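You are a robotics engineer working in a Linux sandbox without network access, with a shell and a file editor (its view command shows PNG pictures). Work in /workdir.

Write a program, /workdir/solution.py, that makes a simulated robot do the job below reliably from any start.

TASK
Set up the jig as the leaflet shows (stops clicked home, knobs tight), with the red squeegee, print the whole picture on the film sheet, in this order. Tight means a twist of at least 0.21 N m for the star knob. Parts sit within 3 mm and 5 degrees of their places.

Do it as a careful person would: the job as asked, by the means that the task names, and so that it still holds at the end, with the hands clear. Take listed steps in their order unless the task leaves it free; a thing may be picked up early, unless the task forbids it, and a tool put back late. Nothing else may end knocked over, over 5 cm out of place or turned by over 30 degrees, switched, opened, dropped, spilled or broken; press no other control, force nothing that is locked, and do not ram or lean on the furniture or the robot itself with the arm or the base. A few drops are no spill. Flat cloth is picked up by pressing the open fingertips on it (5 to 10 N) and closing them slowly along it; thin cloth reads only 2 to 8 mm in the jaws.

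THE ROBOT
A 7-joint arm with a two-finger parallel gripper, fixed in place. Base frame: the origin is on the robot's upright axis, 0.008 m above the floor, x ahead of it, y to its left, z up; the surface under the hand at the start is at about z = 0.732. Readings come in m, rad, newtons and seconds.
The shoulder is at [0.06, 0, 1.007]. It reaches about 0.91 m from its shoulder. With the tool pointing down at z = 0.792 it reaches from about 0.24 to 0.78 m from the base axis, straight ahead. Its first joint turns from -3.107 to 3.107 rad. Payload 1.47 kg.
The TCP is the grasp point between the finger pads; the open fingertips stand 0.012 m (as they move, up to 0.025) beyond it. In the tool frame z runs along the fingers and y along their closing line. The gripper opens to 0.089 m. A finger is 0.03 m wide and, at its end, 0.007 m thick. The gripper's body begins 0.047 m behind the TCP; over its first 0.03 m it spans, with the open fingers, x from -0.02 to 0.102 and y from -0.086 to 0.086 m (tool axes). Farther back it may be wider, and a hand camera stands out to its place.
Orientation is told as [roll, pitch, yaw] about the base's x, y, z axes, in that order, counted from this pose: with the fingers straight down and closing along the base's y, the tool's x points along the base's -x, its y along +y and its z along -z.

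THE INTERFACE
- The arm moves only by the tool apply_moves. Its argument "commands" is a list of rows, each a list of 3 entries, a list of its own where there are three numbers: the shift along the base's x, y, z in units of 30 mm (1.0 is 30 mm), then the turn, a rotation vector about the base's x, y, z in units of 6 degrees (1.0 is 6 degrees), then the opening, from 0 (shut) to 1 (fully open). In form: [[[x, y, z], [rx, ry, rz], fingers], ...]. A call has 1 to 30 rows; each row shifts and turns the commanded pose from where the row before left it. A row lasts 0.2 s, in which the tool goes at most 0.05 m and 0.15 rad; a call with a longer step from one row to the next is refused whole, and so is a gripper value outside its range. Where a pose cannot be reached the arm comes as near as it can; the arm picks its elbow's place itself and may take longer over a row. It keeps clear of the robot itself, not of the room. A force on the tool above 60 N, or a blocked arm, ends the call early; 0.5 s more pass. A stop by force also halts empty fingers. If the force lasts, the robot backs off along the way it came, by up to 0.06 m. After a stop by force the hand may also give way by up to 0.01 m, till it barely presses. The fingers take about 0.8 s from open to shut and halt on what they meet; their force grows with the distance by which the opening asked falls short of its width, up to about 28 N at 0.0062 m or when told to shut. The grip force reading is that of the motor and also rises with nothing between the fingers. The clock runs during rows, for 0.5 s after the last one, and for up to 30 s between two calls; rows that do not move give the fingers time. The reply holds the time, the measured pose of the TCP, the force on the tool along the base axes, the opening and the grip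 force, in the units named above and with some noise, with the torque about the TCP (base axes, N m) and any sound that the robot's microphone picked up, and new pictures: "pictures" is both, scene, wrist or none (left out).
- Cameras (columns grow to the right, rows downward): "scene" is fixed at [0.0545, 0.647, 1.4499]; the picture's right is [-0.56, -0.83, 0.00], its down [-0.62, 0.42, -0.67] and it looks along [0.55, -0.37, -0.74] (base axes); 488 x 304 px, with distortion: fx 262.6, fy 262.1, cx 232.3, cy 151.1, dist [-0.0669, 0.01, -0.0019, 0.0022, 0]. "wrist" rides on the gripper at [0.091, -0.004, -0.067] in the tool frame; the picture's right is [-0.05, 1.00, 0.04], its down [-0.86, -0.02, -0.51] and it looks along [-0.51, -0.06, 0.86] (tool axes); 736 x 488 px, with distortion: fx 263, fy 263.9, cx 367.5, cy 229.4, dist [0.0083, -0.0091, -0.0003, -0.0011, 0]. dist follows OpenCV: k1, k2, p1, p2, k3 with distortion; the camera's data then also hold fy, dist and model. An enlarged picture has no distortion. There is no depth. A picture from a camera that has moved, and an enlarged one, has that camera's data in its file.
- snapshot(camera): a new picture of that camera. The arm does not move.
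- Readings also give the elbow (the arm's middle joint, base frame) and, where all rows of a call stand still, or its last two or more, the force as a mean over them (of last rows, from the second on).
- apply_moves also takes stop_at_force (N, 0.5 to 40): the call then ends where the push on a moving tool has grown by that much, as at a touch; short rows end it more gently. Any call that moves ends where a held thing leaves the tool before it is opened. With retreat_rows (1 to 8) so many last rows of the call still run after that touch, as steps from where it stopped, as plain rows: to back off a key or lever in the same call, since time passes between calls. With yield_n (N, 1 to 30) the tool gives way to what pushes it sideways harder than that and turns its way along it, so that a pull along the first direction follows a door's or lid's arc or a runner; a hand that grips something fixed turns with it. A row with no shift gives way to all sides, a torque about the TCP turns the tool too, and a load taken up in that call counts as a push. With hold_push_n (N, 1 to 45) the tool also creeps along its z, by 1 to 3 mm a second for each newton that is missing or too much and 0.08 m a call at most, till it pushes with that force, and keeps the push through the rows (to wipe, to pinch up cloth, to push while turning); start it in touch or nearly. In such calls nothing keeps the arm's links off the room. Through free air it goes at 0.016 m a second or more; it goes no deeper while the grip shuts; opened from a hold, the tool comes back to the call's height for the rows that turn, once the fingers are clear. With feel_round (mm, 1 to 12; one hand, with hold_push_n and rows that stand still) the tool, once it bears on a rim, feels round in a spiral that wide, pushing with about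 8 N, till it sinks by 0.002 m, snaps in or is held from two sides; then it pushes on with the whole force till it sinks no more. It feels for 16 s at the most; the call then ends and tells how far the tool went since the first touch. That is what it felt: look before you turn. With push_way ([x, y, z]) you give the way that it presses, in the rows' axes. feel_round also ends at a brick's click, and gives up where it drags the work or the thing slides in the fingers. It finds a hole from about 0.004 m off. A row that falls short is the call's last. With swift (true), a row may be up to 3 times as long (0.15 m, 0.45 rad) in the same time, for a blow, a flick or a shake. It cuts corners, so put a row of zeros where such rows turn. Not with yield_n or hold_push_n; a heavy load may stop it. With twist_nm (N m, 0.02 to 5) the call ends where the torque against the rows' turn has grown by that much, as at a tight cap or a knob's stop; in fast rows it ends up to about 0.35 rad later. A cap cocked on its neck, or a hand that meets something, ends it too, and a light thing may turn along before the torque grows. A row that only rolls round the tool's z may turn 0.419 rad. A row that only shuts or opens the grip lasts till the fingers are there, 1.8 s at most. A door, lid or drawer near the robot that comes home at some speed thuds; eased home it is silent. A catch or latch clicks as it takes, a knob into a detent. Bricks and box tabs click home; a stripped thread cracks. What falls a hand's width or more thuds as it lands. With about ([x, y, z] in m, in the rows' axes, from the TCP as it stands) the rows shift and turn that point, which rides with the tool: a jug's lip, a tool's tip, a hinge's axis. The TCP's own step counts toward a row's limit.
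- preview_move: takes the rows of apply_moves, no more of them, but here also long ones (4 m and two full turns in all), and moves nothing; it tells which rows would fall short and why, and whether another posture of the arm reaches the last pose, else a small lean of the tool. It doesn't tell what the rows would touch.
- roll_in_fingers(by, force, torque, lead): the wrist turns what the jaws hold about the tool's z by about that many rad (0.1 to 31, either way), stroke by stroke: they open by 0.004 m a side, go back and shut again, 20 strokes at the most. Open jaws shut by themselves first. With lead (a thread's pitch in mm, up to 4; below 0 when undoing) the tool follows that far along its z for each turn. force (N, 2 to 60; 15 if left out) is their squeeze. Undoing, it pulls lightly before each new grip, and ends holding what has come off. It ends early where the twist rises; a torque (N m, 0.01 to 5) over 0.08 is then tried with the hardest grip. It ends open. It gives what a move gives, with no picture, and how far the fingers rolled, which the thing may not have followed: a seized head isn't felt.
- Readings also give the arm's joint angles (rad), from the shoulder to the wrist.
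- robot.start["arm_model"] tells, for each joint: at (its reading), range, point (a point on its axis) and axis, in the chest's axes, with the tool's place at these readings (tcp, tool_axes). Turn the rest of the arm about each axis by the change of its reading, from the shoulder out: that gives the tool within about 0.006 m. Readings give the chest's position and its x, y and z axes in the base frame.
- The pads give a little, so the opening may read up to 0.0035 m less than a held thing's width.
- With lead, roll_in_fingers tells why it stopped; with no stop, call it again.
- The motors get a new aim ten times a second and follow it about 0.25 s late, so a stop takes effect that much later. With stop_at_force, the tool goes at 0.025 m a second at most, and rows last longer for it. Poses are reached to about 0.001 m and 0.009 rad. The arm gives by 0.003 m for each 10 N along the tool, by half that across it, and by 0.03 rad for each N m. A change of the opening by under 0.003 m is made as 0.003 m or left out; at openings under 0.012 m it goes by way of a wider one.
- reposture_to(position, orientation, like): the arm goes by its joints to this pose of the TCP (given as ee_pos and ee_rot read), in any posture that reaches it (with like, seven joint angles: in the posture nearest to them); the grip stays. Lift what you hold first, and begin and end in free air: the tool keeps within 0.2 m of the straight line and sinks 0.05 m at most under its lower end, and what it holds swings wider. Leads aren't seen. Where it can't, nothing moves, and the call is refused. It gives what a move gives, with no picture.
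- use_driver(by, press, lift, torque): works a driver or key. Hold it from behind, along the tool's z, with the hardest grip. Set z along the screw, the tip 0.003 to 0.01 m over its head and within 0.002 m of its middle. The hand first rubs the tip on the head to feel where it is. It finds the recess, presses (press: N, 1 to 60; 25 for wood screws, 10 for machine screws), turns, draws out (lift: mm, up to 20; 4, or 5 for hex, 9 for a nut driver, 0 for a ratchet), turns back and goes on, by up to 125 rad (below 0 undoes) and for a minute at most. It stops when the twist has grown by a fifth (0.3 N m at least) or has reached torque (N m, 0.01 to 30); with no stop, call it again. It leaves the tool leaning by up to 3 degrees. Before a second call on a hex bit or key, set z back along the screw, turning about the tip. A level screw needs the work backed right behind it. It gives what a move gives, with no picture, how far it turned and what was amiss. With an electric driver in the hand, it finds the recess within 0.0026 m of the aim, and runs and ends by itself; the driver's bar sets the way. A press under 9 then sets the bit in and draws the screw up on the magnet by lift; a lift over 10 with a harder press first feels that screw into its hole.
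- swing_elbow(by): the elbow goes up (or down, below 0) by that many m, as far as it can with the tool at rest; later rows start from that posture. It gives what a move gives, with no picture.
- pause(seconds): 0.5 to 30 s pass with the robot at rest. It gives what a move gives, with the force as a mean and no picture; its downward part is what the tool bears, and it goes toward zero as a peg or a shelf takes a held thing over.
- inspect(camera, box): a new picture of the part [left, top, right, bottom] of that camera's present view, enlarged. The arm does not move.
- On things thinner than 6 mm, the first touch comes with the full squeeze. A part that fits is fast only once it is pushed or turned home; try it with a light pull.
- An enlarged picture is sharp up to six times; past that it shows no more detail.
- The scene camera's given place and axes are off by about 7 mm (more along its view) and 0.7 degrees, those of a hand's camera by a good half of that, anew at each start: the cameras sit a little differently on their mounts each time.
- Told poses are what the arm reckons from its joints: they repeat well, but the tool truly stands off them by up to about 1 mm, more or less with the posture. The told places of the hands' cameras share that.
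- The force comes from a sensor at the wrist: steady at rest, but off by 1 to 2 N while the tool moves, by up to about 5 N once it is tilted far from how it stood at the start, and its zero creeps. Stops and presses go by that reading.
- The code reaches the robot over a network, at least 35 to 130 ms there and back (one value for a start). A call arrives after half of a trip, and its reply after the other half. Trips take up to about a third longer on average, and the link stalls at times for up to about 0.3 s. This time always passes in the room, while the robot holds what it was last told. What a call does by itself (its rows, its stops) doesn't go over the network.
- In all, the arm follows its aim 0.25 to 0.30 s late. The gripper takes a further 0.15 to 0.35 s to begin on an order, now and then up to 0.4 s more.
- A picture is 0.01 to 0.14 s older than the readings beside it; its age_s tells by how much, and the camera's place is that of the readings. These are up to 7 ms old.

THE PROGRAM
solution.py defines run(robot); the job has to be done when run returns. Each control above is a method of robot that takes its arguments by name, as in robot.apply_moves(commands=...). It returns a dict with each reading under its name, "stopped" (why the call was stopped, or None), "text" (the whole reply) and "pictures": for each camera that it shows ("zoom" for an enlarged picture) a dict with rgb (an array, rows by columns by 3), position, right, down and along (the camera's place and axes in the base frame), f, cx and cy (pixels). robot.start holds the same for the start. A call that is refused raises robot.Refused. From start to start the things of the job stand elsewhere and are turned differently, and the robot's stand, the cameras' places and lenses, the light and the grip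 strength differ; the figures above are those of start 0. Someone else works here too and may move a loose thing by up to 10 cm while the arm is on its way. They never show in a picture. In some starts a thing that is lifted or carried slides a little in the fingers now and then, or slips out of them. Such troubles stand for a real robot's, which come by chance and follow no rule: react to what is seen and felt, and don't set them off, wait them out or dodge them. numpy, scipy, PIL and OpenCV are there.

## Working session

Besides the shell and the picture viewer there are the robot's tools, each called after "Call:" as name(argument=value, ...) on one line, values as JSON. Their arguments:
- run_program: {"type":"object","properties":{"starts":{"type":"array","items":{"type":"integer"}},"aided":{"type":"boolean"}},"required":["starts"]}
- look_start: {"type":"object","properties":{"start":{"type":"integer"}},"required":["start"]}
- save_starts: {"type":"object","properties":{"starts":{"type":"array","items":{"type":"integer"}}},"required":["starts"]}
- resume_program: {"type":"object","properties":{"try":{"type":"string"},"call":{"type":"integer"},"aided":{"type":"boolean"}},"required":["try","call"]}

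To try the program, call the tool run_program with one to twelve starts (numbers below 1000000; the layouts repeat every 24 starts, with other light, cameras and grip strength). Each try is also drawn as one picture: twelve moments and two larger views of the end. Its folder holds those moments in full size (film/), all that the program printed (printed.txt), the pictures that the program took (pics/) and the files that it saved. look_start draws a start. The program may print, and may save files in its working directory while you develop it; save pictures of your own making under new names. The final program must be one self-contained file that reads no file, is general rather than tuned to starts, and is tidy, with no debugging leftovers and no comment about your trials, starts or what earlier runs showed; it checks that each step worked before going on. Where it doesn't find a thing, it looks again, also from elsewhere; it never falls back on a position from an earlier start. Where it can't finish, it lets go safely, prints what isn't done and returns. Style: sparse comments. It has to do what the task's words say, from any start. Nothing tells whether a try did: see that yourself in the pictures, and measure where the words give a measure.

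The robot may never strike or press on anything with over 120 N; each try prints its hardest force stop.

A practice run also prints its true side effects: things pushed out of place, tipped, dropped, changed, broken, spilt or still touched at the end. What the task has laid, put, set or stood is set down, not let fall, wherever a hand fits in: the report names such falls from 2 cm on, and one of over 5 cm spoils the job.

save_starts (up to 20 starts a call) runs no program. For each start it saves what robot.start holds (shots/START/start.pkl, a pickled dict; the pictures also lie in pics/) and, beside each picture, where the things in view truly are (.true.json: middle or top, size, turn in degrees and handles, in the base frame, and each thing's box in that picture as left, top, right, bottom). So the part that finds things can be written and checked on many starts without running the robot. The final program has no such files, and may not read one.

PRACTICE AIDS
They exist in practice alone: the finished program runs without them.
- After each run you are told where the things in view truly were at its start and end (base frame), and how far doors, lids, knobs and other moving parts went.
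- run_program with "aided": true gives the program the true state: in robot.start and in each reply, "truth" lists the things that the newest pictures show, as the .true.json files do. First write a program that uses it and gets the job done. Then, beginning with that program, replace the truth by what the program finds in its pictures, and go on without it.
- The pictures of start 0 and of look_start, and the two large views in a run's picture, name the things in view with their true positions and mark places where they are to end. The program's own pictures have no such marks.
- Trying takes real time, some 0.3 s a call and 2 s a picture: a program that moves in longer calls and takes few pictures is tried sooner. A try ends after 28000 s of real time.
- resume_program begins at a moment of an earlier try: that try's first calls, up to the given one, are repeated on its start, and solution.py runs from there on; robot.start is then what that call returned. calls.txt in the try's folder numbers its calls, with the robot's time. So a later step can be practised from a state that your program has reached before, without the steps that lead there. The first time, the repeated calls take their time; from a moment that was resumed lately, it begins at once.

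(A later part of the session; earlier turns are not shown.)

```bash
cd /workdir && cat src/a_core.py src/b_arm.py src/c_view.py
```

```text
"""Sets up the screen printing jig and prints the picture on the film sheet."""
import itertools

import cv2
import numpy as np
from scipy import ndimage
from scipy.optimize import differential_evolution, least_squares, minimize
from scipy.spatial.transform import Rotation

MM = 0.001
UP = np.array([0.0, 0.0, 1.0])
TOOL_DOWN = np.diag([-1.0, 1.0, -1.0])
OPEN = 0.0888


class Failed(Exception):
    """A step did not work; it may be tried again."""


def vec(*v):
    return np.array(v, float)


def unit(v):
    return v / np.maximum(np.linalg.norm(v, axis=-1, keepdims=True), 1e-12)


def norm(v):
    return float(np.linalg.norm(v))


def wrap(a, period=2 * np.pi):
    return (a + period / 2) % period - period / 2


def turn(v):
    return Rotation.from_rotvec(v).as_matrix()


def turn_of(R):
    return Rotation.from_matrix(R).as_rotvec()


def rz(a):
    return turn([0, 0, a])


def heading(v):
    return float(np.arctan2(v[1], v[0]))


def level(a):
    return vec(np.cos(a), np.sin(a), 0)


def tool_axes(yaw, lean=0.0):
    """Fingers down, the camera looking toward yaw; a positive lean swings the hand away from its camera side."""
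    return rz(yaw) @ turn([0, lean, 0]) @ TOOL_DOWN


def tip_reach(width):
    """How far the fingertips stand beyond the TCP at this opening."""
    return np.sqrt(0.055 ** 2 - (width / 2 - 0.0089) ** 2) - 0.030


class Pose:
    def __init__(self, p=(0, 0, 0), R=None):
        self.p = np.array(p, float)
        self.R = np.eye(3) if R is None else np.array(R, float)

    def __call__(self, points):
        return np.asarray(points, float) @ self.R.T + self.p

    def __mul__(self, other):
        return Pose(self(other.p), self.R @ other.R)

    def local(self, points):
        return (np.asarray(points, float) - self.p) @ self.R

    def inv(self):
        return Pose(-self.p @ self.R, self.R.T)

    def shifted(self, d):
        return Pose(self.p + d, self.R)

    def raised(self, h):
        return self.shifted(h * UP)

    @property
    def yaw(self):
        return heading(self.R[:, 0])


class Kinematics:
    def __init__(self, start):
        model = start["arm_model"]
        chest = Pose(start["chest position"], np.array(start["chest axes"]).T)
        self.at = np.array(model["at"])
        self.range = np.array(model["range"])
        self.range[1, 0] = -0.8  # Farther back, the elbow comes near to the robot's own frame.
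        self.points = chest(model["point"])
        self.axes = unit(np.array(model["axis"]) @ chest.R.T)
        self.tool = chest * Pose(model["tcp"], np.array(model["tool_axes"]).T)
        self.shoulder = self.points[1]
        wrist = self.wrist(self.points, self.axes)
        self.length = sum(norm(np.cross(end - self.points[3], self.axes[3])) for end in (self.shoulder, wrist))
        self.hand_length, self.wrist_offset = -self.tool.local(wrist)[2], norm(self.tool.local(wrist)[:2])

    @staticmethod
    def wrist(points, axes):
        return points[4] + axes[4] * ((points[5] - points[4]) @ axes[4])

    def forward(self, q):
        turns = Rotation.from_rotvec(self.axes * (q - self.at)[:, None]).as_matrix()
        R, t = np.eye(3), np.zeros(3)
        points, axes = np.empty((7, 3)), np.empty((7, 3))
        for i in range(7):
            points[i], axes[i] = R @ self.points[i] + t, R @ self.axes[i]
            R = R @ turns[i]
            t = points[i] - R @ self.points[i]
        return Pose(t, R) * self.tool, points, axes

    def bearing(self, p):
        return heading(p - self.shoulder)

    def radius(self, p):
        return norm((p - self.shoulder)[:2])

    def overreach(self, pose, margin):
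        """By how much the wrist would be farther from the shoulder than the stretched arm has it, less the margin."""
        flange = pose.p - self.hand_length * pose.R[:, 2] - self.shoulder
        out = level(heading(flange))
        wrist = flange - self.wrist_offset * unit(out - (out @ pose.R[:, 2]) * pose.R[:, 2])
        return max(0.0, norm(wrist) - self.length + margin)

    def drawn_in(self, pose):
        return pose.shifted(-1.1 * self.overreach(pose, 0.005) * level(self.bearing(pose.p)))

    def solve(self, pose, margin=0.12, near=None):
        """Joint angles that reach the pose with room to spare, with the elbow up or near to given ones, or None."""
        bearing = self.bearing(pose.p - 0.247 * pose.R[:, 2])
        q = vec(bearing, 0.2, 0, 1.7, 0, 1.2, wrap(bearing - tool_yaw(pose.R) + np.pi)) if near is None else near.copy()
        free = [0, 1, 3, 4, 5, 6]
        for _ in range(25):
            tool, points, axes = self.forward(q)
            error = np.r_[pose.p - tool.p, 0.3 * turn_of(pose.R @ tool.R.T)]
            if norm(error) < 1e-4:
                break
            J = np.c_[np.cross(axes, tool.p - points), 0.3 * axes].T[:, free]
            step = np.linalg.solve(J.T @ J + 1e-5 * np.eye(6), J.T @ error)
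            q[free] += step * min(1.0, 0.5 / np.abs(step).max())
        else:
            return None
        if near is not None:
            return np.clip(q, self.range[:, 0] + margin, self.range[:, 1] - margin)
        q[6] = wrap(q[6])
        inside = np.all(q > self.range[:, 0] + margin) and np.all(q < self.range[:, 1] - margin)
        return q if inside else None


def tool_yaw(R):
    """The yaw that is left once the tool is turned the shortest way to point down."""
    axis = np.cross(R[:, 2], -UP)
    return heading((turn(unit(axis) * np.arctan2(norm(axis), -R[2, 2])) @ R @ TOOL_DOWN)[:, 0])
OUT_OF_REACH = "out of reach"


class Arm:
    def __init__(self, robot):
        self.robot = robot
        self.kin = Kinematics(robot.start)
        self.heard = []
        self.read(robot.start)
        self.aim = self.pose
        self.opening = OPEN

    def read(self, reply):
        self.reply = reply
        self.pose = Pose(reply["ee_pos"], Rotation.from_euler("xyz", reply["ee_rot"]).as_matrix() @ TOOL_DOWN)
        self.width = reply["grip_width"]
        self.force = np.array(reply["force"])
        self.torque = np.array(reply["ft_torque"])
        self.joints = np.array(reply["joint angles"])
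        self.heard += [line for line in reply["text"].splitlines() if line.startswith("heard")]
        return reply

    def row(self, a, b):
        return [((b.p - a.p) / 0.03).tolist(), (np.degrees(turn_of(b.R @ a.R.T)) / 6).tolist(),
                float(np.clip(self.opening / OPEN, 0, 1))]

    def follow(self, path, rest=0, **options):
        """Runs through the poses, one a row. Returns why the arm stopped early, or None."""
        path = list(path) + [path[-1]] * rest
        for i in range(0, len(path), 30):
            part = path[i:i + 30]
            rows = [self.row(a, b) for a, b in zip([self.aim] + part, part)]
            self.read(self.robot.apply_moves(commands=rows, **options))
            self.aim = part[-1]
            if self.reply["stopped"] or OUT_OF_REACH in self.reply["text"]:
                self.aim = self.pose
                return self.reply["stopped"] or OUT_OF_REACH
        return None

    @staticmethod
    def line(a, b, step=0.04, swing=0.13):
        spin = turn_of(b.R @ a.R.T)
        n = int(max(norm(b.p - a.p) / step, norm(spin) / swing)) + 1
        return [Pose(a.p + s * (b.p - a.p), turn(s * spin) @ a.R) for s in np.arange(1, n + 1) / n]

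    def move(self, goal, step=0.04, swing=0.13, rest=0, **options):
        return self.follow(self.line(self.aim, goal, step, swing), rest, **options)

    def height_over(self, pose):
        return self.pose.p[2] - pose.p[2]

    def catch_up(self):
        """Takes the aim anew if it has drifted, as it does while the tool keeps a push. Call it at rest in free air."""
        drifted = norm(self.pose.p - self.aim.p) > 0.0018 or norm(turn_of(self.pose.R @ self.aim.R.T)) > 0.012
        if drifted:
            self.aim = self.pose
        return drifted

    def rise(self, height):
        self.move(self.aim.raised(height), 0.015, rest=2)
        self.catch_up()

    def push(self, force, **options):
        return self.follow([self.aim] * 3, hold_push_n=force, push_way=[0, 0, -1], **options)

    def screw(self, angle, **options):
        """Turns what stands between the fingers. Returns why it stopped, or None."""
        self.read(self.robot.roll_in_fingers(by=angle, lead=float(np.sign(angle)), **options))
        self.aim, self.opening = self.pose, self.width
        return self.reply["stopped"]

    def jaws(self, opening):
        self.opening = opening
        self.follow([self.aim])

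    def glide(self, q):
        """Goes to these joint angles, in stages that are nearly straight. Returns why it stopped, or None."""
        first = self.joints
        path = [self.kin.forward(step)[0] for step in np.linspace(first, q, 9)]
        bulge = max(norm(pose.p - point) for pose, point in zip(path, np.linspace(path[0].p, path[-1].p, 9)))
        sag = min(path[0].p[2], path[-1].p[2]) - min(pose.p[2] for pose in path)
        if bulge > 0.08 or sag > 0.025:
            return self.glide((first + q) / 2) or self.glide(q)
        angles = Rotation.from_matrix(path[-1].R @ TOOL_DOWN).as_euler("xyz")
        try:
            self.read(self.robot.reposture_to(position=path[-1].p.tolist(), orientation=angles.tolist(), like=q.tolist()))
        except self.robot.Refused:
            return self.follow([pose for a, b in zip([self.aim] + path[1:], path[1:]) for pose in self.line(a, b, 0.03, 0.1)], 1)
        self.aim = self.pose if self.reply["stopped"] else path[-1]
        log('strayed', np.abs(self.joints - q).max()) if np.abs(self.joints - q).max() > 0.3 else 0
        return self.reply["stopped"]
def box_corners(x, y, z):
    return np.array(list(itertools.product(x, y, z)), float)


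def hand_pieces(width):
    """The fingers and their links as convex pieces in the tool frame."""
    tip, h = tip_reach(width), width / 2
    pieces = []
    for s in (-1, 1):
        pieces.append(np.r_[box_corners((-0.015, 0.015), (s * h, s * (h + 0.007)), [tip]),
                            box_corners((-0.016, 0.016), (s * h, s * (h + 0.014)), [tip - 0.042])])
        pieces.append(np.r_[box_corners((-0.016, 0.016), (s * (h + 0.002), s * (h + 0.018)), [tip - 0.038]),
                            box_corners((-0.018, 0.018), (s * (h + 0.002), s * (h + 0.040)), [tip - 0.062]),
                            box_corners((-0.018, 0.018), (s * 0.012, s * 0.055), [-0.095])])
    return pieces


class View:
    """A picture with its camera. The told place of the camera is corrected by `mount`."""

    def __init__(self, picture, mount=None, tool=None, width=OPEN):
        self.rgb = np.asarray(picture["rgb"], np.float32)
        self.size = vec(*self.rgb.shape[1::-1])
        u, _, vt = np.linalg.svd(np.c_[picture["right"], picture["down"], picture["along"]])
        self.told = Pose(picture["position"], u @ vt)
        self.f = vec(picture["f"], picture.get("fy", picture["f"]))
        self.centre = vec(picture["cx"], picture["cy"])
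        self.dist = np.array(picture.get("dist", np.zeros(5)), float)
        self.tool, self.width = tool, width
        self.remount(mount or Pose())

    def remount(self, mount):
        self.pose = self.told * mount
        self.clear = np.ones(self.rgb.shape[:2], np.uint8)
        if self.tool is not None:
            body = box_corners((-0.02, 0.022), (-0.04, 0.04), (-0.045, -0.08))
            for piece in hand_pieces(self.width) + [body]:
                hull = cv2.convexHull(np.round(self.project(self.tool(piece))).astype(np.int32))
                cv2.fillConvexPoly(self.clear, hull, 0)
                cv2.polylines(self.clear, [hull], True, 0, int(self.f[0] * 0.02) + 3)

    def bend(self, xy):
        k1, k2, p1, p2, k3 = self.dist
        x, y = xy[..., 0], xy[..., 1]
        r2 = np.minimum(x * x + y * y, 1.3 * np.sum((self.size / 2 / self.f) ** 2))
        k = 1 + r2 * (k1 + r2 * (k2 + r2 * k3))
        return np.stack([x * k + 2 * p1 * x * y + p2 * (r2 + 2 * x * x),
                         y * k + p1 * (r2 + 2 * y * y) + 2 * p2 * x * y], -1)

    def project(self, points, pose=None):
        q = (pose or self.pose).local(points)
        xy = q[..., :2] / np.maximum(q[..., 2:], 0.1 * np.abs(q[..., :2]).max(-1, keepdims=True) + 1e-9)
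        return self.bend(xy) * self.f + self.centre

    def rays(self, pixels):
        seen = (np.asarray(pixels, float) - self.centre) / self.f
        xy = seen.copy()
        for _ in range(12):
            xy += 0.8 * (seen - self.bend(xy))
        return unit(np.concatenate([xy, np.ones_like(xy[..., :1])], -1) @ self.pose.R.T)

    def on_level(self, pixels, z):
        rays = self.rays(pixels)
        return self.pose.p + rays * ((z - self.pose.p[2]) / np.minimum(rays[..., 2:], -1e-3))

    @staticmethod
    def sample(image, pixels, how=cv2.INTER_LINEAR):
        flat = pixels.reshape(-1, 2).astype(np.float32)
        grid = np.resize(flat, (len(flat) // 512 + 1, 512, 2))
        out = cv2.remap(image, grid, None, how, borderMode=cv2.BORDER_REPLICATE)
        return out.reshape(-1, *image.shape[2:])[:len(flat)].reshape(*pixels.shape[:-1], *image.shape[2:])

    def shows(self, pixels, margin=2):
        inside = np.all((pixels >= margin) & (pixels <= self.size - 1 - margin), -1)
        return inside & (self.sample(self.clear, pixels, cv2.INTER_NEAREST) > 0)

    def plan(self, frame, xs, ys, image=None):
        """The picture laid flat on the frame's xy plane, indexed [x, y], and where it is valid."""
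        x, y = np.meshgrid(xs, ys, indexing="ij")
        pixels = self.project(frame(np.stack([x, y, 0 * x], -1)))
        return self.sample(self.rgb if image is None else image, pixels), self.shows(pixels)

    def find_edges(self, image, pixels, normals, reach):
        """Along each normal, the place within reach where the image drops most steeply, and by how much."""
        step = max(0.5, reach / 40)
        offsets = np.arange(-int(reach / step) - 4, int(reach / step) + 5) * step
        spots = pixels[:, None] + normals[:, None] * offsets[:, None]
        slope = -ndimage.gaussian_filter1d(self.sample(image, spots), 1.6, axis=1, order=1, mode="nearest") / step
        best = 3 + slope[:, 3:-3].argmax(1)
        a, b, c = (slope[np.arange(len(best)), best + k] for k in (-1, 0, 1))
        shift = offsets[best] + step * np.clip(0.5 * (a - c) / np.minimum(a - 2 * b + c, -1e-9), -1, 1)
        found = pixels + normals * shift[:, None]
        good = self.shows(pixels) & self.shows(found, 4) & (b >= a) & (b >= c)
        return found, np.where(good, b, 0.0)

    def edge_normals(self, points, tangents, outward):
        pixels = self.project(points)
        along = unit(self.project(points + 1e-4 * tangents) - pixels)
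        normals = np.c_[along[:, 1], -along[:, 0]]
        return pixels, normals * np.sign(np.sum(normals * (self.project(points + 1e-4 * outward) - pixels), 1))[:, None]


def rectangle_edges(x, y, z, gap=0.004, trim=0.005):
    """Points along a level rectangle's sides, with their tangents and outward directions."""
    corners = np.array([(x[0], y[0], z), (x[1], y[0], z), (x[1], y[1], z), (x[0], y[1], z)], float)
    rows = []
    for a, b in zip(corners, np.roll(corners, -1, 0)):
        t = unit(b - a)
        for s in np.linspace(trim, norm(b - a) - trim, max(3, int(norm(b - a) / gap))):
            rows.append((a + s * t, t, np.cross(t, UP)))
    return np.array(rows)


def robust_fit(misses, x, scale, priors=0):
    """Least squares that heeds outliers little; the last few residuals are priors and keep their weight."""
    for widen in (6, 2, 1):
        weight = 1 / np.hypot(1, misses(x) / (scale * widen))
        weight[len(weight) - priors:] = 1
        x = least_squares(lambda v: misses(v) * weight, x, x_scale="jac", max_nfev=4).x
    return x
```

```bash
cd /workdir && cat src/d_jig.py src/e_shapes.py src/f_see.py
```

```text
# The jig's frame: origin on the plate midway between the strips, x toward the end with two pins.
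PLATE = (-0.155, 0.168), (-0.160, 0.160)
PLATE_HEIGHT = 0.018
FILM = (-0.118, 0.102), (-0.085, 0.085)
STRIPS = [((-0.140, 0.140), (y - 0.009, y + 0.009)) for y in (-0.104, 0.104)]
STRIP_HEIGHT = 0.003
PINS = [vec(0.153, 0.060, 0), vec(0.153, -0.060, 0), vec(0, 0.123, 0)]
PIN_HEIGHT = 0.014
STUDS = [vec(x, y, 0) for y in (0.127, -0.127) for x in (0.085, -0.085)]
STUD_HEIGHT = 0.050


def within(x, y, box, grow=0.0):
    (x0, x1), (y0, y1) = box
    return (x > x0 - grow) & (x < x1 + grow) & (y > y0 - grow) & (y < y1 + grow)


def best_match(plan, xs, ys, paint, radius, yaws):
    """Where the pattern paint(x, y) suits the plan best, as (score, x, y, yaw)."""
    cell = xs[1] - xs[0]
    n = int(radius / cell)
    x, y = np.meshgrid(*[np.arange(-n, n + 1) * cell] * 2, indexing="ij")
    best = (-np.inf,)
    for yaw in yaws:
        c, s = np.cos(yaw), np.sin(yaw)
        pattern = paint(c * x + s * y, c * y - s * x).astype(np.float32)
        score = cv2.filter2D(plan.astype(np.float32), -1, pattern, borderType=cv2.BORDER_CONSTANT)
        i, j = np.unravel_index(score.argmax(), score.shape)
        best = max(best, (score[i, j] / np.sum(pattern ** 2), xs[i], ys[j], yaw))
    return best


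def spot_jig(view, z):
    """A first guess of the jig's pose from the bright sheet and strips on the dark plate, and its score."""
    def detail(image, valid):
        weight = valid.astype(np.float32)
        mean = cv2.GaussianBlur(image * weight, (0, 0), 5) / (cv2.GaussianBlur(weight, (0, 0), 5) + 1e-6)
        return np.clip(cv2.GaussianBlur((image - mean) * weight, (0, 0), 1), -0.3, 0.3)

    def paint(x, y):
        shade = 1.2 * within(x, y, FILM) + 0.7 * (sum(within(x, y, s) for s in STRIPS) - 1 * within(x, y, PLATE))
        return detail(shade.astype(np.float32), x < 9) * within(x, y, PLATE, 0.015)

    xs, ys = np.arange(-0.2, 0.9, 0.005), np.arange(-0.8, 0.8, 0.005)
    plan, valid = view.plan(Pose([0, 0, z]), xs, ys, np.log(view.rgb.mean(2) + 5))
    score, x, y, yaw = best_match(detail(plan, valid), xs, ys, paint, 0.26, np.radians(np.arange(0, 360, 3)))
    return score, Pose([x, y, z], rz(yaw))


def jig_edges(eye):
    """Edges from bright to dark that show from the eye's place in the jig's frame."""
    rim = rectangle_edges(*PLATE, -0.0008, 0.006)
    rim = rim[np.sum((eye - rim[:, 0]) * rim[:, 2], 1) < -0.01] * vec(1, 1, -1)[:, None]
    strips = [rectangle_edges(*s, STRIP_HEIGHT - 0.0008, 0.003, 0.004) for s in STRIPS]
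    film = rectangle_edges(*FILM, 0.0005)
    edges = np.concatenate([film, rim] + strips)
    return edges, np.arange(len(edges)) < len(film)


def fit_jig(views, jig, mount, reaches=(14, 5, 2, 2), free_mount=True):
    """Fits the jig's pose, and the camera's place on the hand, to the edges. Also gives the share that fits."""
    def unpack(x):
        return Pose(jig.p + x[:3], turn(x[3:6]) @ jig.R), mount * Pose(x[6:9], turn(x[9:12]))

    def misses(x):
        place, correction = unpack(x)
        sheet = Pose([x[12], x[13], 0], rz(x[14]))
        out = []
        for view, points, on_film, found, normals in seen:
            points = np.where(on_film[:, None], sheet(points), points)
            pixels = view.project(place(points), view.told * correction)
            out.append(np.sum((pixels - found) * normals, 1) + np.where(on_film, x[15], x[16]))
        return np.concatenate(out + [0.3 * x / spread])

    spread = np.r_[[1] * 3, 0.0005, 0.0005, 1, [0.004 if free_mount else 1e-6] * 6, [0.001] * 3, 0.3, 0.3]
    x = np.zeros(len(spread))
    for reach in reaches:
        place, correction = unpack(x)
        seen, sought = [], 0
        for view in views:
            view.remount(correction)
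            edges, on_film = jig_edges(place.local(view.pose.p))
            pixels, normals = view.edge_normals(place(edges[:, 0]), edges[:, 1] @ place.R.T, edges[:, 2] @ place.R.T)
            found, strength = view.find_edges(view.rgb.mean(2), pixels, normals, reach)
            good = strength > 5
            sought += view.shows(pixels).sum()
            seen.append((view, edges[good, 0], on_film[good], found[good], normals[good]))
        x = robust_fit(misses, x, 0.1 * reach + 0.1, len(x))
    place, correction = unpack(x)
    for view in views:
        view.remount(correction)
    return place, correction, np.sum(np.abs(misses(x)[:-len(x)]) < 1.0) / max(sought, 200)
def rings(*profile, sides=40):
    angles = np.arange(sides) * 2 * np.pi / sides
    return np.array([(r * np.cos(a), r * np.sin(a), z) for r, z in profile for a in angles]) * MM


def knob_pieces():
    angles = np.radians(np.arange(-18, 19, 4.5))
    lobe = np.array([(14.3 + 2.0 * np.cos(6 * a)) * level(a) for a in angles] + [vec(8, 7.5, 0), vec(8, -7.5, 0)]) * MM
    lobe = np.r_[lobe + 3 * MM * UP, lobe + 12.5 * MM * UP]
    return [rings((9, -13), (9, 3)), rings((12.3, 3), (12.3, 12.5))] + [lobe @ rz(k * np.pi / 3) for k in range(6)]


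def centred(x, y, z):
    return (-x / 2, x / 2), (-y / 2, y / 2), (-z / 2, z / 2)


# Each thing in its own frame: round ones about z, a stop's hole toward -z, the screen's ink toward +x.
ROUND = {"stop": (0.008, 0.021), "spacer": (0.009, 0.027), "knob": (0.0165, 0.026)}
BOXES = {
    "bar": [centred(0.220, 0.040, 0.009)],
    "screen": [((-0.145, 0.145), (y - 0.0125, y + 0.0125), (-0.0125, 0.0125)) for y in (-0.1025, 0.1025)]
    + [((x - 0.0125, x + 0.0125), (-0.115, 0.115), (-0.0125, 0.0125)) for x in (-0.1325, 0.1325)]
    + [((-0.125, 0.125), (-0.095, 0.095), (-0.0125, -0.012))],
    "squeegee": [((-0.011, 0.011), (-0.075, 0.075), (-0.025, 0.049))],
    "holder": [((-0.024, 0.024), (-0.086, 0.086), (0, 0.009))]
    + [((-0.024, 0.024), (y - 0.014, y + 0.014), (0, 0.058)) for y in (-0.072, 0.072)],
    "leaflet": [((-0.004, 0.29), (-0.199, 0.199), (-0.06, 0.003))],
    "wall": [((0.45, 0.6), (-1, 1), (0, 1)), ((0.37, 0.6), (0.25, 1), (0, 0.09))],
    "column": [((-0.065, 0.065), (-0.065, 0.065), (-0.4, 0.05))],
    "jig": [PLATE + ((-PLATE_HEIGHT, 0),)] + [strip + ((0, STRIP_HEIGHT),) for strip in STRIPS]
    + [((p[0] - 0.003, p[0] + 0.003), (p[1] - 0.003, p[1] + 0.003), (0, h))
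       for places, h in ((PINS, PIN_HEIGHT), (STUDS, STUD_HEIGHT)) for p in places],
}
PIECES = {"stop": [rings((8, -10.5), (8, 9.2), (7, 10.5))], "spacer": [rings((9, -13.5), (9, 13.5))],
          "knob": knob_pieces(), **{kind: [box_corners(*b) for b in boxes] for kind, boxes in BOXES.items()}}
MESH = (-0.120, 0.095), (-0.090, 0.090)
ON_SIDE = turn([0, np.pi / 2, 0])


class Thing:
    def __init__(self, kind, pose, quality=1.0, size=1.0):
        self.kind, self.pose, self.quality = kind, pose, quality
        self.boxes = size * np.array(BOXES.get(kind, []))
        self.pieces = [size * piece for piece in PIECES[kind]]
        self.corners = np.concatenate(self.pieces)
        self.fixed = kind in ("jig", "holder", "leaflet", "wall", "column")
        self.way_known = self.fallen = False
        self.failures = 0

    @property
    def lying(self):
        return self.kind in ROUND and abs(self.pose.R[2, 2]) < 0.7

    @property
    def upside_down(self):
        return self.kind in ("stop", "knob") and self.pose.R[2, 2] < -0.7

    @property
    def rest_height(self):
        """How high its middle is above its lowest point."""
        return -np.min(self.corners @ self.pose.R[2])

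    def distances(self, points):
        """How far the points are from each of the thing's pieces; below zero within it."""
        q = self.pose.local(points)
        if self.kind in ROUND:
            radius, height = ROUND[self.kind]
            gaps = [np.c_[np.hypot(q[:, 0], q[:, 1]) - radius, np.abs(q[:, 2]) - height / 2]]
        else:
            gaps = [np.maximum(np.min(box, 1) - q, q - np.max(box, 1)) for box in self.boxes]
        return np.array([np.linalg.norm(np.maximum(g, 0), axis=1) + np.minimum(g.max(1), 0) for g in gaps])

    def distance(self, points):
        return self.distances(points).min(0)

    def points(self):
        if self.kind in ROUND:
            radius, height = np.array(ROUND[self.kind]) / MM
            return rings(*[(radius, z) for z in np.linspace(-height / 2, height / 2, 5)], sides=16)
        return np.concatenate([skin((x, y, z[0]), (x, y, z[1]), 0.012) for x, y, z in self.boxes])

    def hulls(self, view, chosen=True):
        for piece in itertools.compress(self.pieces, np.broadcast_to(chosen, len(self.pieces))):
            if view.pose.local(self.pose(piece))[:, 2].max() > 0:
                pixels = view.project(self.pose(piece))
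                order = cv2.convexHull(pixels.astype(np.float32), returnPoints=False)[:, 0]
                yield piece[order], pixels[order]

    def mask(self, view, grow=0.0, chosen=True):
        mask = np.zeros(view.rgb.shape[:2], np.uint8)
        rim = int(min(2 * grow * view.f[0] / max(view.pose.local(self.pose.p)[2], 0.1), 200))
        for _, pixels in self.hulls(view, chosen):
            hull = np.round(pixels).astype(np.int32)
            cv2.fillConvexPoly(mask, hull, 1)
            if rim:
                cv2.polylines(mask, [hull], True, 1, rim)
        return mask > 0

    def outline(self, view, count=120):
        """Points of the thing, in its own frame, that lie on its outline in the view, with the normals there."""
        hulls = list(self.hulls(view))
        if not hulls:
            return np.zeros((0, 3)), np.zeros((0, 2))
        sides = [np.roll(pixels, -1, 0) - pixels for _, pixels in hulls]
        normals = [unit(np.c_[side[:, 1], -side[:, 0]]) for side in sides]
        all_points, all_normals = [], []
        for k, (corners, _) in enumerate(hulls):
            ends = np.r_[0, np.cumsum(np.linalg.norm(sides[k], axis=1))]
            at = np.interp(np.linspace(0, ends[-1], count, endpoint=False), ends, np.arange(len(ends)))
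            i, share = at.astype(int) % len(corners), at[:, None] % 1
            points = corners[i] * (1 - share) + np.roll(corners, -1, 0)[i] * share
            pixels = view.project(self.pose(points)) + 0.3 * normals[k][i]
            free = np.ones(count, bool)
            for (_, other), n in zip(hulls, normals):
                free &= (pixels @ n.T - np.sum(other * n, 1)).max(1) > 0
            all_points.append(points[free])
            all_normals.append(normals[k][i][free])
        return np.concatenate(all_points), np.concatenate(all_normals)

    def mesh_border(self, view):
        """The same for the border of a screen's teal area, which the frame hides in part."""
        eye, opening, parts = self.pose.local(view.pose.p), centred(0.24, 0.18, 0)[:2], []
        for own, other, z in ((MESH, opening, -0.012), (opening, MESH, 0.0125)):
            edges = rectangle_edges(*own, z)
            through = eye + (edges[:, 0] - eye) * (eye[2] + z) / (eye[2] - z)
            parts.append(edges[within(through[:, 0], through[:, 1], other, 0.0005)])
        edges, R = np.concatenate(parts), self.pose.R
        return edges[:, 0], view.edge_normals(self.pose(edges[:, 0]), edges[:, 1] @ R.T, edges[:, 2] @ R.T)[1]
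def ramp(x, low, high):
    return np.clip((x - low) / (high - low), 0, 1).astype(np.float32)


def shade(view, kind):
    """How much each pixel has the colour of this kind of thing, judged against the table's colour."""
    tone = np.log((cv2.GaussianBlur(view.rgb, (0, 0), 0.5 + view.f[0] / 2000) + 4) / (view.table + 4))
    red, yellow = tone[..., 0] - tone[..., 1], tone[..., 1] - tone[..., 2]
    if kind == "stop":
        return ramp(red - 0.7 * np.maximum(yellow, 0), 0.12, 0.55)
    if kind == "squeegee":
        return ramp(red - 0.7 * np.maximum(yellow, 0), 0.1, 0.42)
    if kind == "spacer":
        return ramp(yellow - 0.8 * np.maximum(red - 0.25, 0), 0.1, 0.48)
    if kind == "bar":
        return ramp(np.minimum(-yellow - 0.3 * red, -1.3 * yellow), 0.15, 0.55)
    if kind == "screen":
        return ramp(-red - 0.4 * np.maximum(yellow, 0), -0.2, 0.3)
    light = tone.max(2).astype(np.float32)
    small = cv2.resize(light, None, fx=0.125, fy=0.125, interpolation=cv2.INTER_AREA)
    around = cv2.morphologyEx(small, cv2.MORPH_CLOSE, np.ones([int(view.f[0] / 24) | 1] * 2))
    around = np.clip(cv2.resize(cv2.GaussianBlur(around, (0, 0), 2), light.shape[::-1]), -0.35, 0.2)
    return ramp(around - light - np.clip(yellow, -0.15, 0.3) - 2 * np.maximum(np.abs(red) - 0.12, 0), 0.3, 0.8)


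def flat_move(pose, x):
    return Pose(pose.p + vec(x[0], x[1], 0), rz(x[2]) @ pose.R)


def slide(hold, x):
    """A pose in the tool frame, slid and turned between the pads."""
    return Pose([x[0], 0, x[1]], turn([0, x[2], 0])) * hold


def free_move(pose, x):
    return Pose(pose.p + x[:3], turn(x[3:6]) @ pose.R)


class Shot:
    """A view as it shows one kind of thing: how much each pixel has its colour, and which pixels count."""

    def __init__(self, view, kind, valid=None):
        self.view, self.kind, self.image = view, kind, shade(view, kind)
        self.valid = view.clear > 0 if valid is None else valid

    def cover(self, thing, hidden=False):
        """The share of the thing that is in plain view, and how much of that has its colour."""
        mask = thing.mask(self.view)
        whole = self.view.shows(self.view.project(thing.pose(thing.corners))).mean()
        shown = mask & self.valid & np.logical_not(hidden)
        return min(whole, shown.sum() / max(mask.sum(), 1)), float(self.image[shown].mean()) if shown.any() else 0.0

    def edges(self, thing, span, least):
        """Points of the thing's outline, the edges found for them, their normals; and how many there should be."""
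        view = self.view
        points, normals = thing.mesh_border(view) if thing.kind == "screen" else thing.outline(view)
        if len(points) < 20:
            return (points[:0], normals[:0], normals[:0]), 20
        pixels = view.project(thing.pose(points))
        found, strength = view.find_edges(self.image, pixels, normals, span)
        shown = view.shows(pixels) & (view.sample(self.valid.view(np.uint8), pixels, cv2.INTER_NEAREST) > 0)
        good = shown & (strength * max(0.5, span / 40) > 0.02)
        return (points[good], found[good], normals[good]), max(shown.sum(), least * len(shown))


def fit_outline(shots, thing, reaches, move=flat_move, spread=(1, 1, 3), least=0.28):
    """Moves the thing till its outline lies on the edges in the shots. Returns the share of the outline that does."""
    def misses(x):
        pose = move(start, x)
        return np.concatenate([np.sum((shot.view.project(pose(points)) - found) * normals, 1) + np.tanh(x[-1])
                               for shot, (points, found, normals) in zip(shots, edges)] + [x / (*spread, 0.4)])

    if move is flat_move and thing.kind in ("stop", "spacer") and not thing.lying:
        spread = (1, 1, 1e-6)
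    start, x = thing.pose, np.zeros(len(spread) + 1)
    scale = shots[0].view.f[0] / max(shots[0].view.pose.local(start.p)[2], 0.6 * norm(shots[0].view.pose.p - start.p))
    for reach in reaches:
        span = max(2.0, reach * scale)
        edges, counts = zip(*(shot.edges(thing, span, least) for shot in shots))
        if sum(len(points) for points, _, _ in edges) < 15:
            return 0.0
        x = robust_fit(misses, x, 0.3 + 0.12 * span, len(x))
        thing.pose = move(start, x)
    slack = max(1.0, (1.0 if thing.kind == "screen" else 0.6) * MM * scale)
    return np.sum(np.abs(misses(x)[:-len(x)]) < slack) / sum(counts)


def wrong_way(view, pose):
    """How unlike the rest of the screen's frame the place of the rail at the ink's end looks."""
    def tone(xs, ys):
        plan, valid = view.plan(pose * Pose([0, 0, 0.0125]), np.linspace(*xs, 20), np.linspace(*ys, 20))
        return [np.log(np.median(plan[valid], 0) + 4)] if valid.mean() > 0.25 else []

    wood, rail = tone((-0.1, 0.1), (0.096, 0.11)) + tone((-0.1, 0.1), (-0.11, -0.096)), tone((0.128, 0.14), (-0.1, 0.1))
    if not wood or not rail:
        return np.nan
    off = rail[0] - np.mean(wood, 0)
    return 0.25 * abs(off.mean()) + norm(np.diff(off))


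def fit_screen(shots, mesh, **freedom):
    """The teal mesh gives the screen's pose but for a half turn; the frame reaches farther at the ink's end."""
    fits = [Thing("screen", mesh * Pose(R=rz(flip)) * Pose([-np.mean(MESH[0]), 0, 0])) for flip in (0, np.pi)]
    for fit in fits:
        fit.quality = fit_outline(shots, fit, (0.02, 0.008, 0.003, 0.002), least=0.6, **freedom)
    doubt = np.nansum([wrong_way(shot.view, fits[0].pose) - wrong_way(shot.view, fits[1].pose) for shot in shots])
    screen = fits[int(doubt > 0)]
    screen.way_known = abs(doubt) > 0.05
    return screen


def fit_fallen(shots, middle, yaw):
    """Fits of a large thing that lies anyhow, with its middle and its length roughly as given."""
    kind, freedom = shots[0].kind, {"move": free_move, "spread": (0.1, 0.1, 0.1, 1, 1, 1)}
    if kind == "screen":
        return [fit_screen(shots, Pose(middle, rz(yaw + k * np.pi / 2)), **freedom) for k in range(2)]
    across = rz(0 if kind == "bar" else np.pi / 2)
    fits = [Thing(kind, Pose(middle, rz(yaw) @ turn([roll, 0, 0]) @ across)) for roll in (0, 0.7, -0.7, np.pi / 2)]
    for fit in fits:
        fit.quality = fit_outline(shots, fit, (0.02, 0.008, 0.003, 0.002), **freedom)
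        if fit.pose.R[2, 2] < 0:
            fit.pose = fit.pose * Pose(R=TOOL_DOWN)
    return fits


def rests(kind, yaw):
    """The ways a round part may lie, as its axes and the height of its middle."""
    radius, height = ROUND[kind]
    if kind != "knob":
        return [(np.eye(3), height / 2)] + [(rz(yaw + k * np.pi / 3) @ ON_SIDE, radius) for k in range(3)]
    ways = [(rz(k * np.pi / 9) @ flip, height / 2) for flip in (np.eye(3), TOOL_DOWN) for k in range(3)]
    return ways + [(rz(yaw + k * np.pi / 4) @ ON_SIDE @ rz(np.pi / 6), 0.0145) for k in range(8)]


def fit_round(shot, pixel, ground, on_pin=False):
    """The round part that best explains the patch of colour at this pixel."""
    def rate(thing):
        edges = fit_outline([shot], thing, (0.005, 0.002, 0.001))
        shown, colour = shot.cover(thing)
        around = shot.image[thing.mask(view, 0.005) & ~thing.mask(view, 0.002) & shot.valid]
        apart = min(1, 1.2 - 1.3 * around.sum() / max(around.size, 1))
        usual = thing.lying if kind == "stop" and not on_pin else thing.pose.R[2, 2] > 0.9
        thing.quality = edges * apart * min(1, colour / 0.75) * min(1, shown / 0.7) * (1 if usual else 0.85)

    view, kind, best = shot.view, shot.kind, None
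    for axes, height in sorted(rests(kind, 0), key=lambda way: (way[0][2, 2] > 0.9) == (kind == "stop")):
        if on_pin and axes[2, 2] < 0.9:
            continue
        thing = Thing(kind, Pose(view.on_level(pixel, ground + height), axes))
        rate(thing)
        best = max(best or thing, thing, key=lambda t: t.quality)
        if best.quality > 0.85:
            break
    return best


def patches(plan, cell, radius):
    """Middles of the separate patches in a plan that are about as wide as a part of this radius."""
    solid = ndimage.binary_fill_holes(plan > 0.5).astype(np.uint8)
    depth = cv2.GaussianBlur(cv2.distanceTransform(solid, cv2.DIST_L2, 5), (0, 0), 0.3 * radius / cell) * cell
    peaks = (depth == ndimage.maximum_filter(depth, int(2.4 * radius / cell))) & (depth > 0.45 * radius)
    inner, outer = (cv2.GaussianBlur(plan.astype(np.float32), (0, 0), k * radius / cell) for k in (0.4, 1.5))
    return np.argwhere(peaks & (depth < 1.25 * radius) & (inner - outer > 0.25))
```

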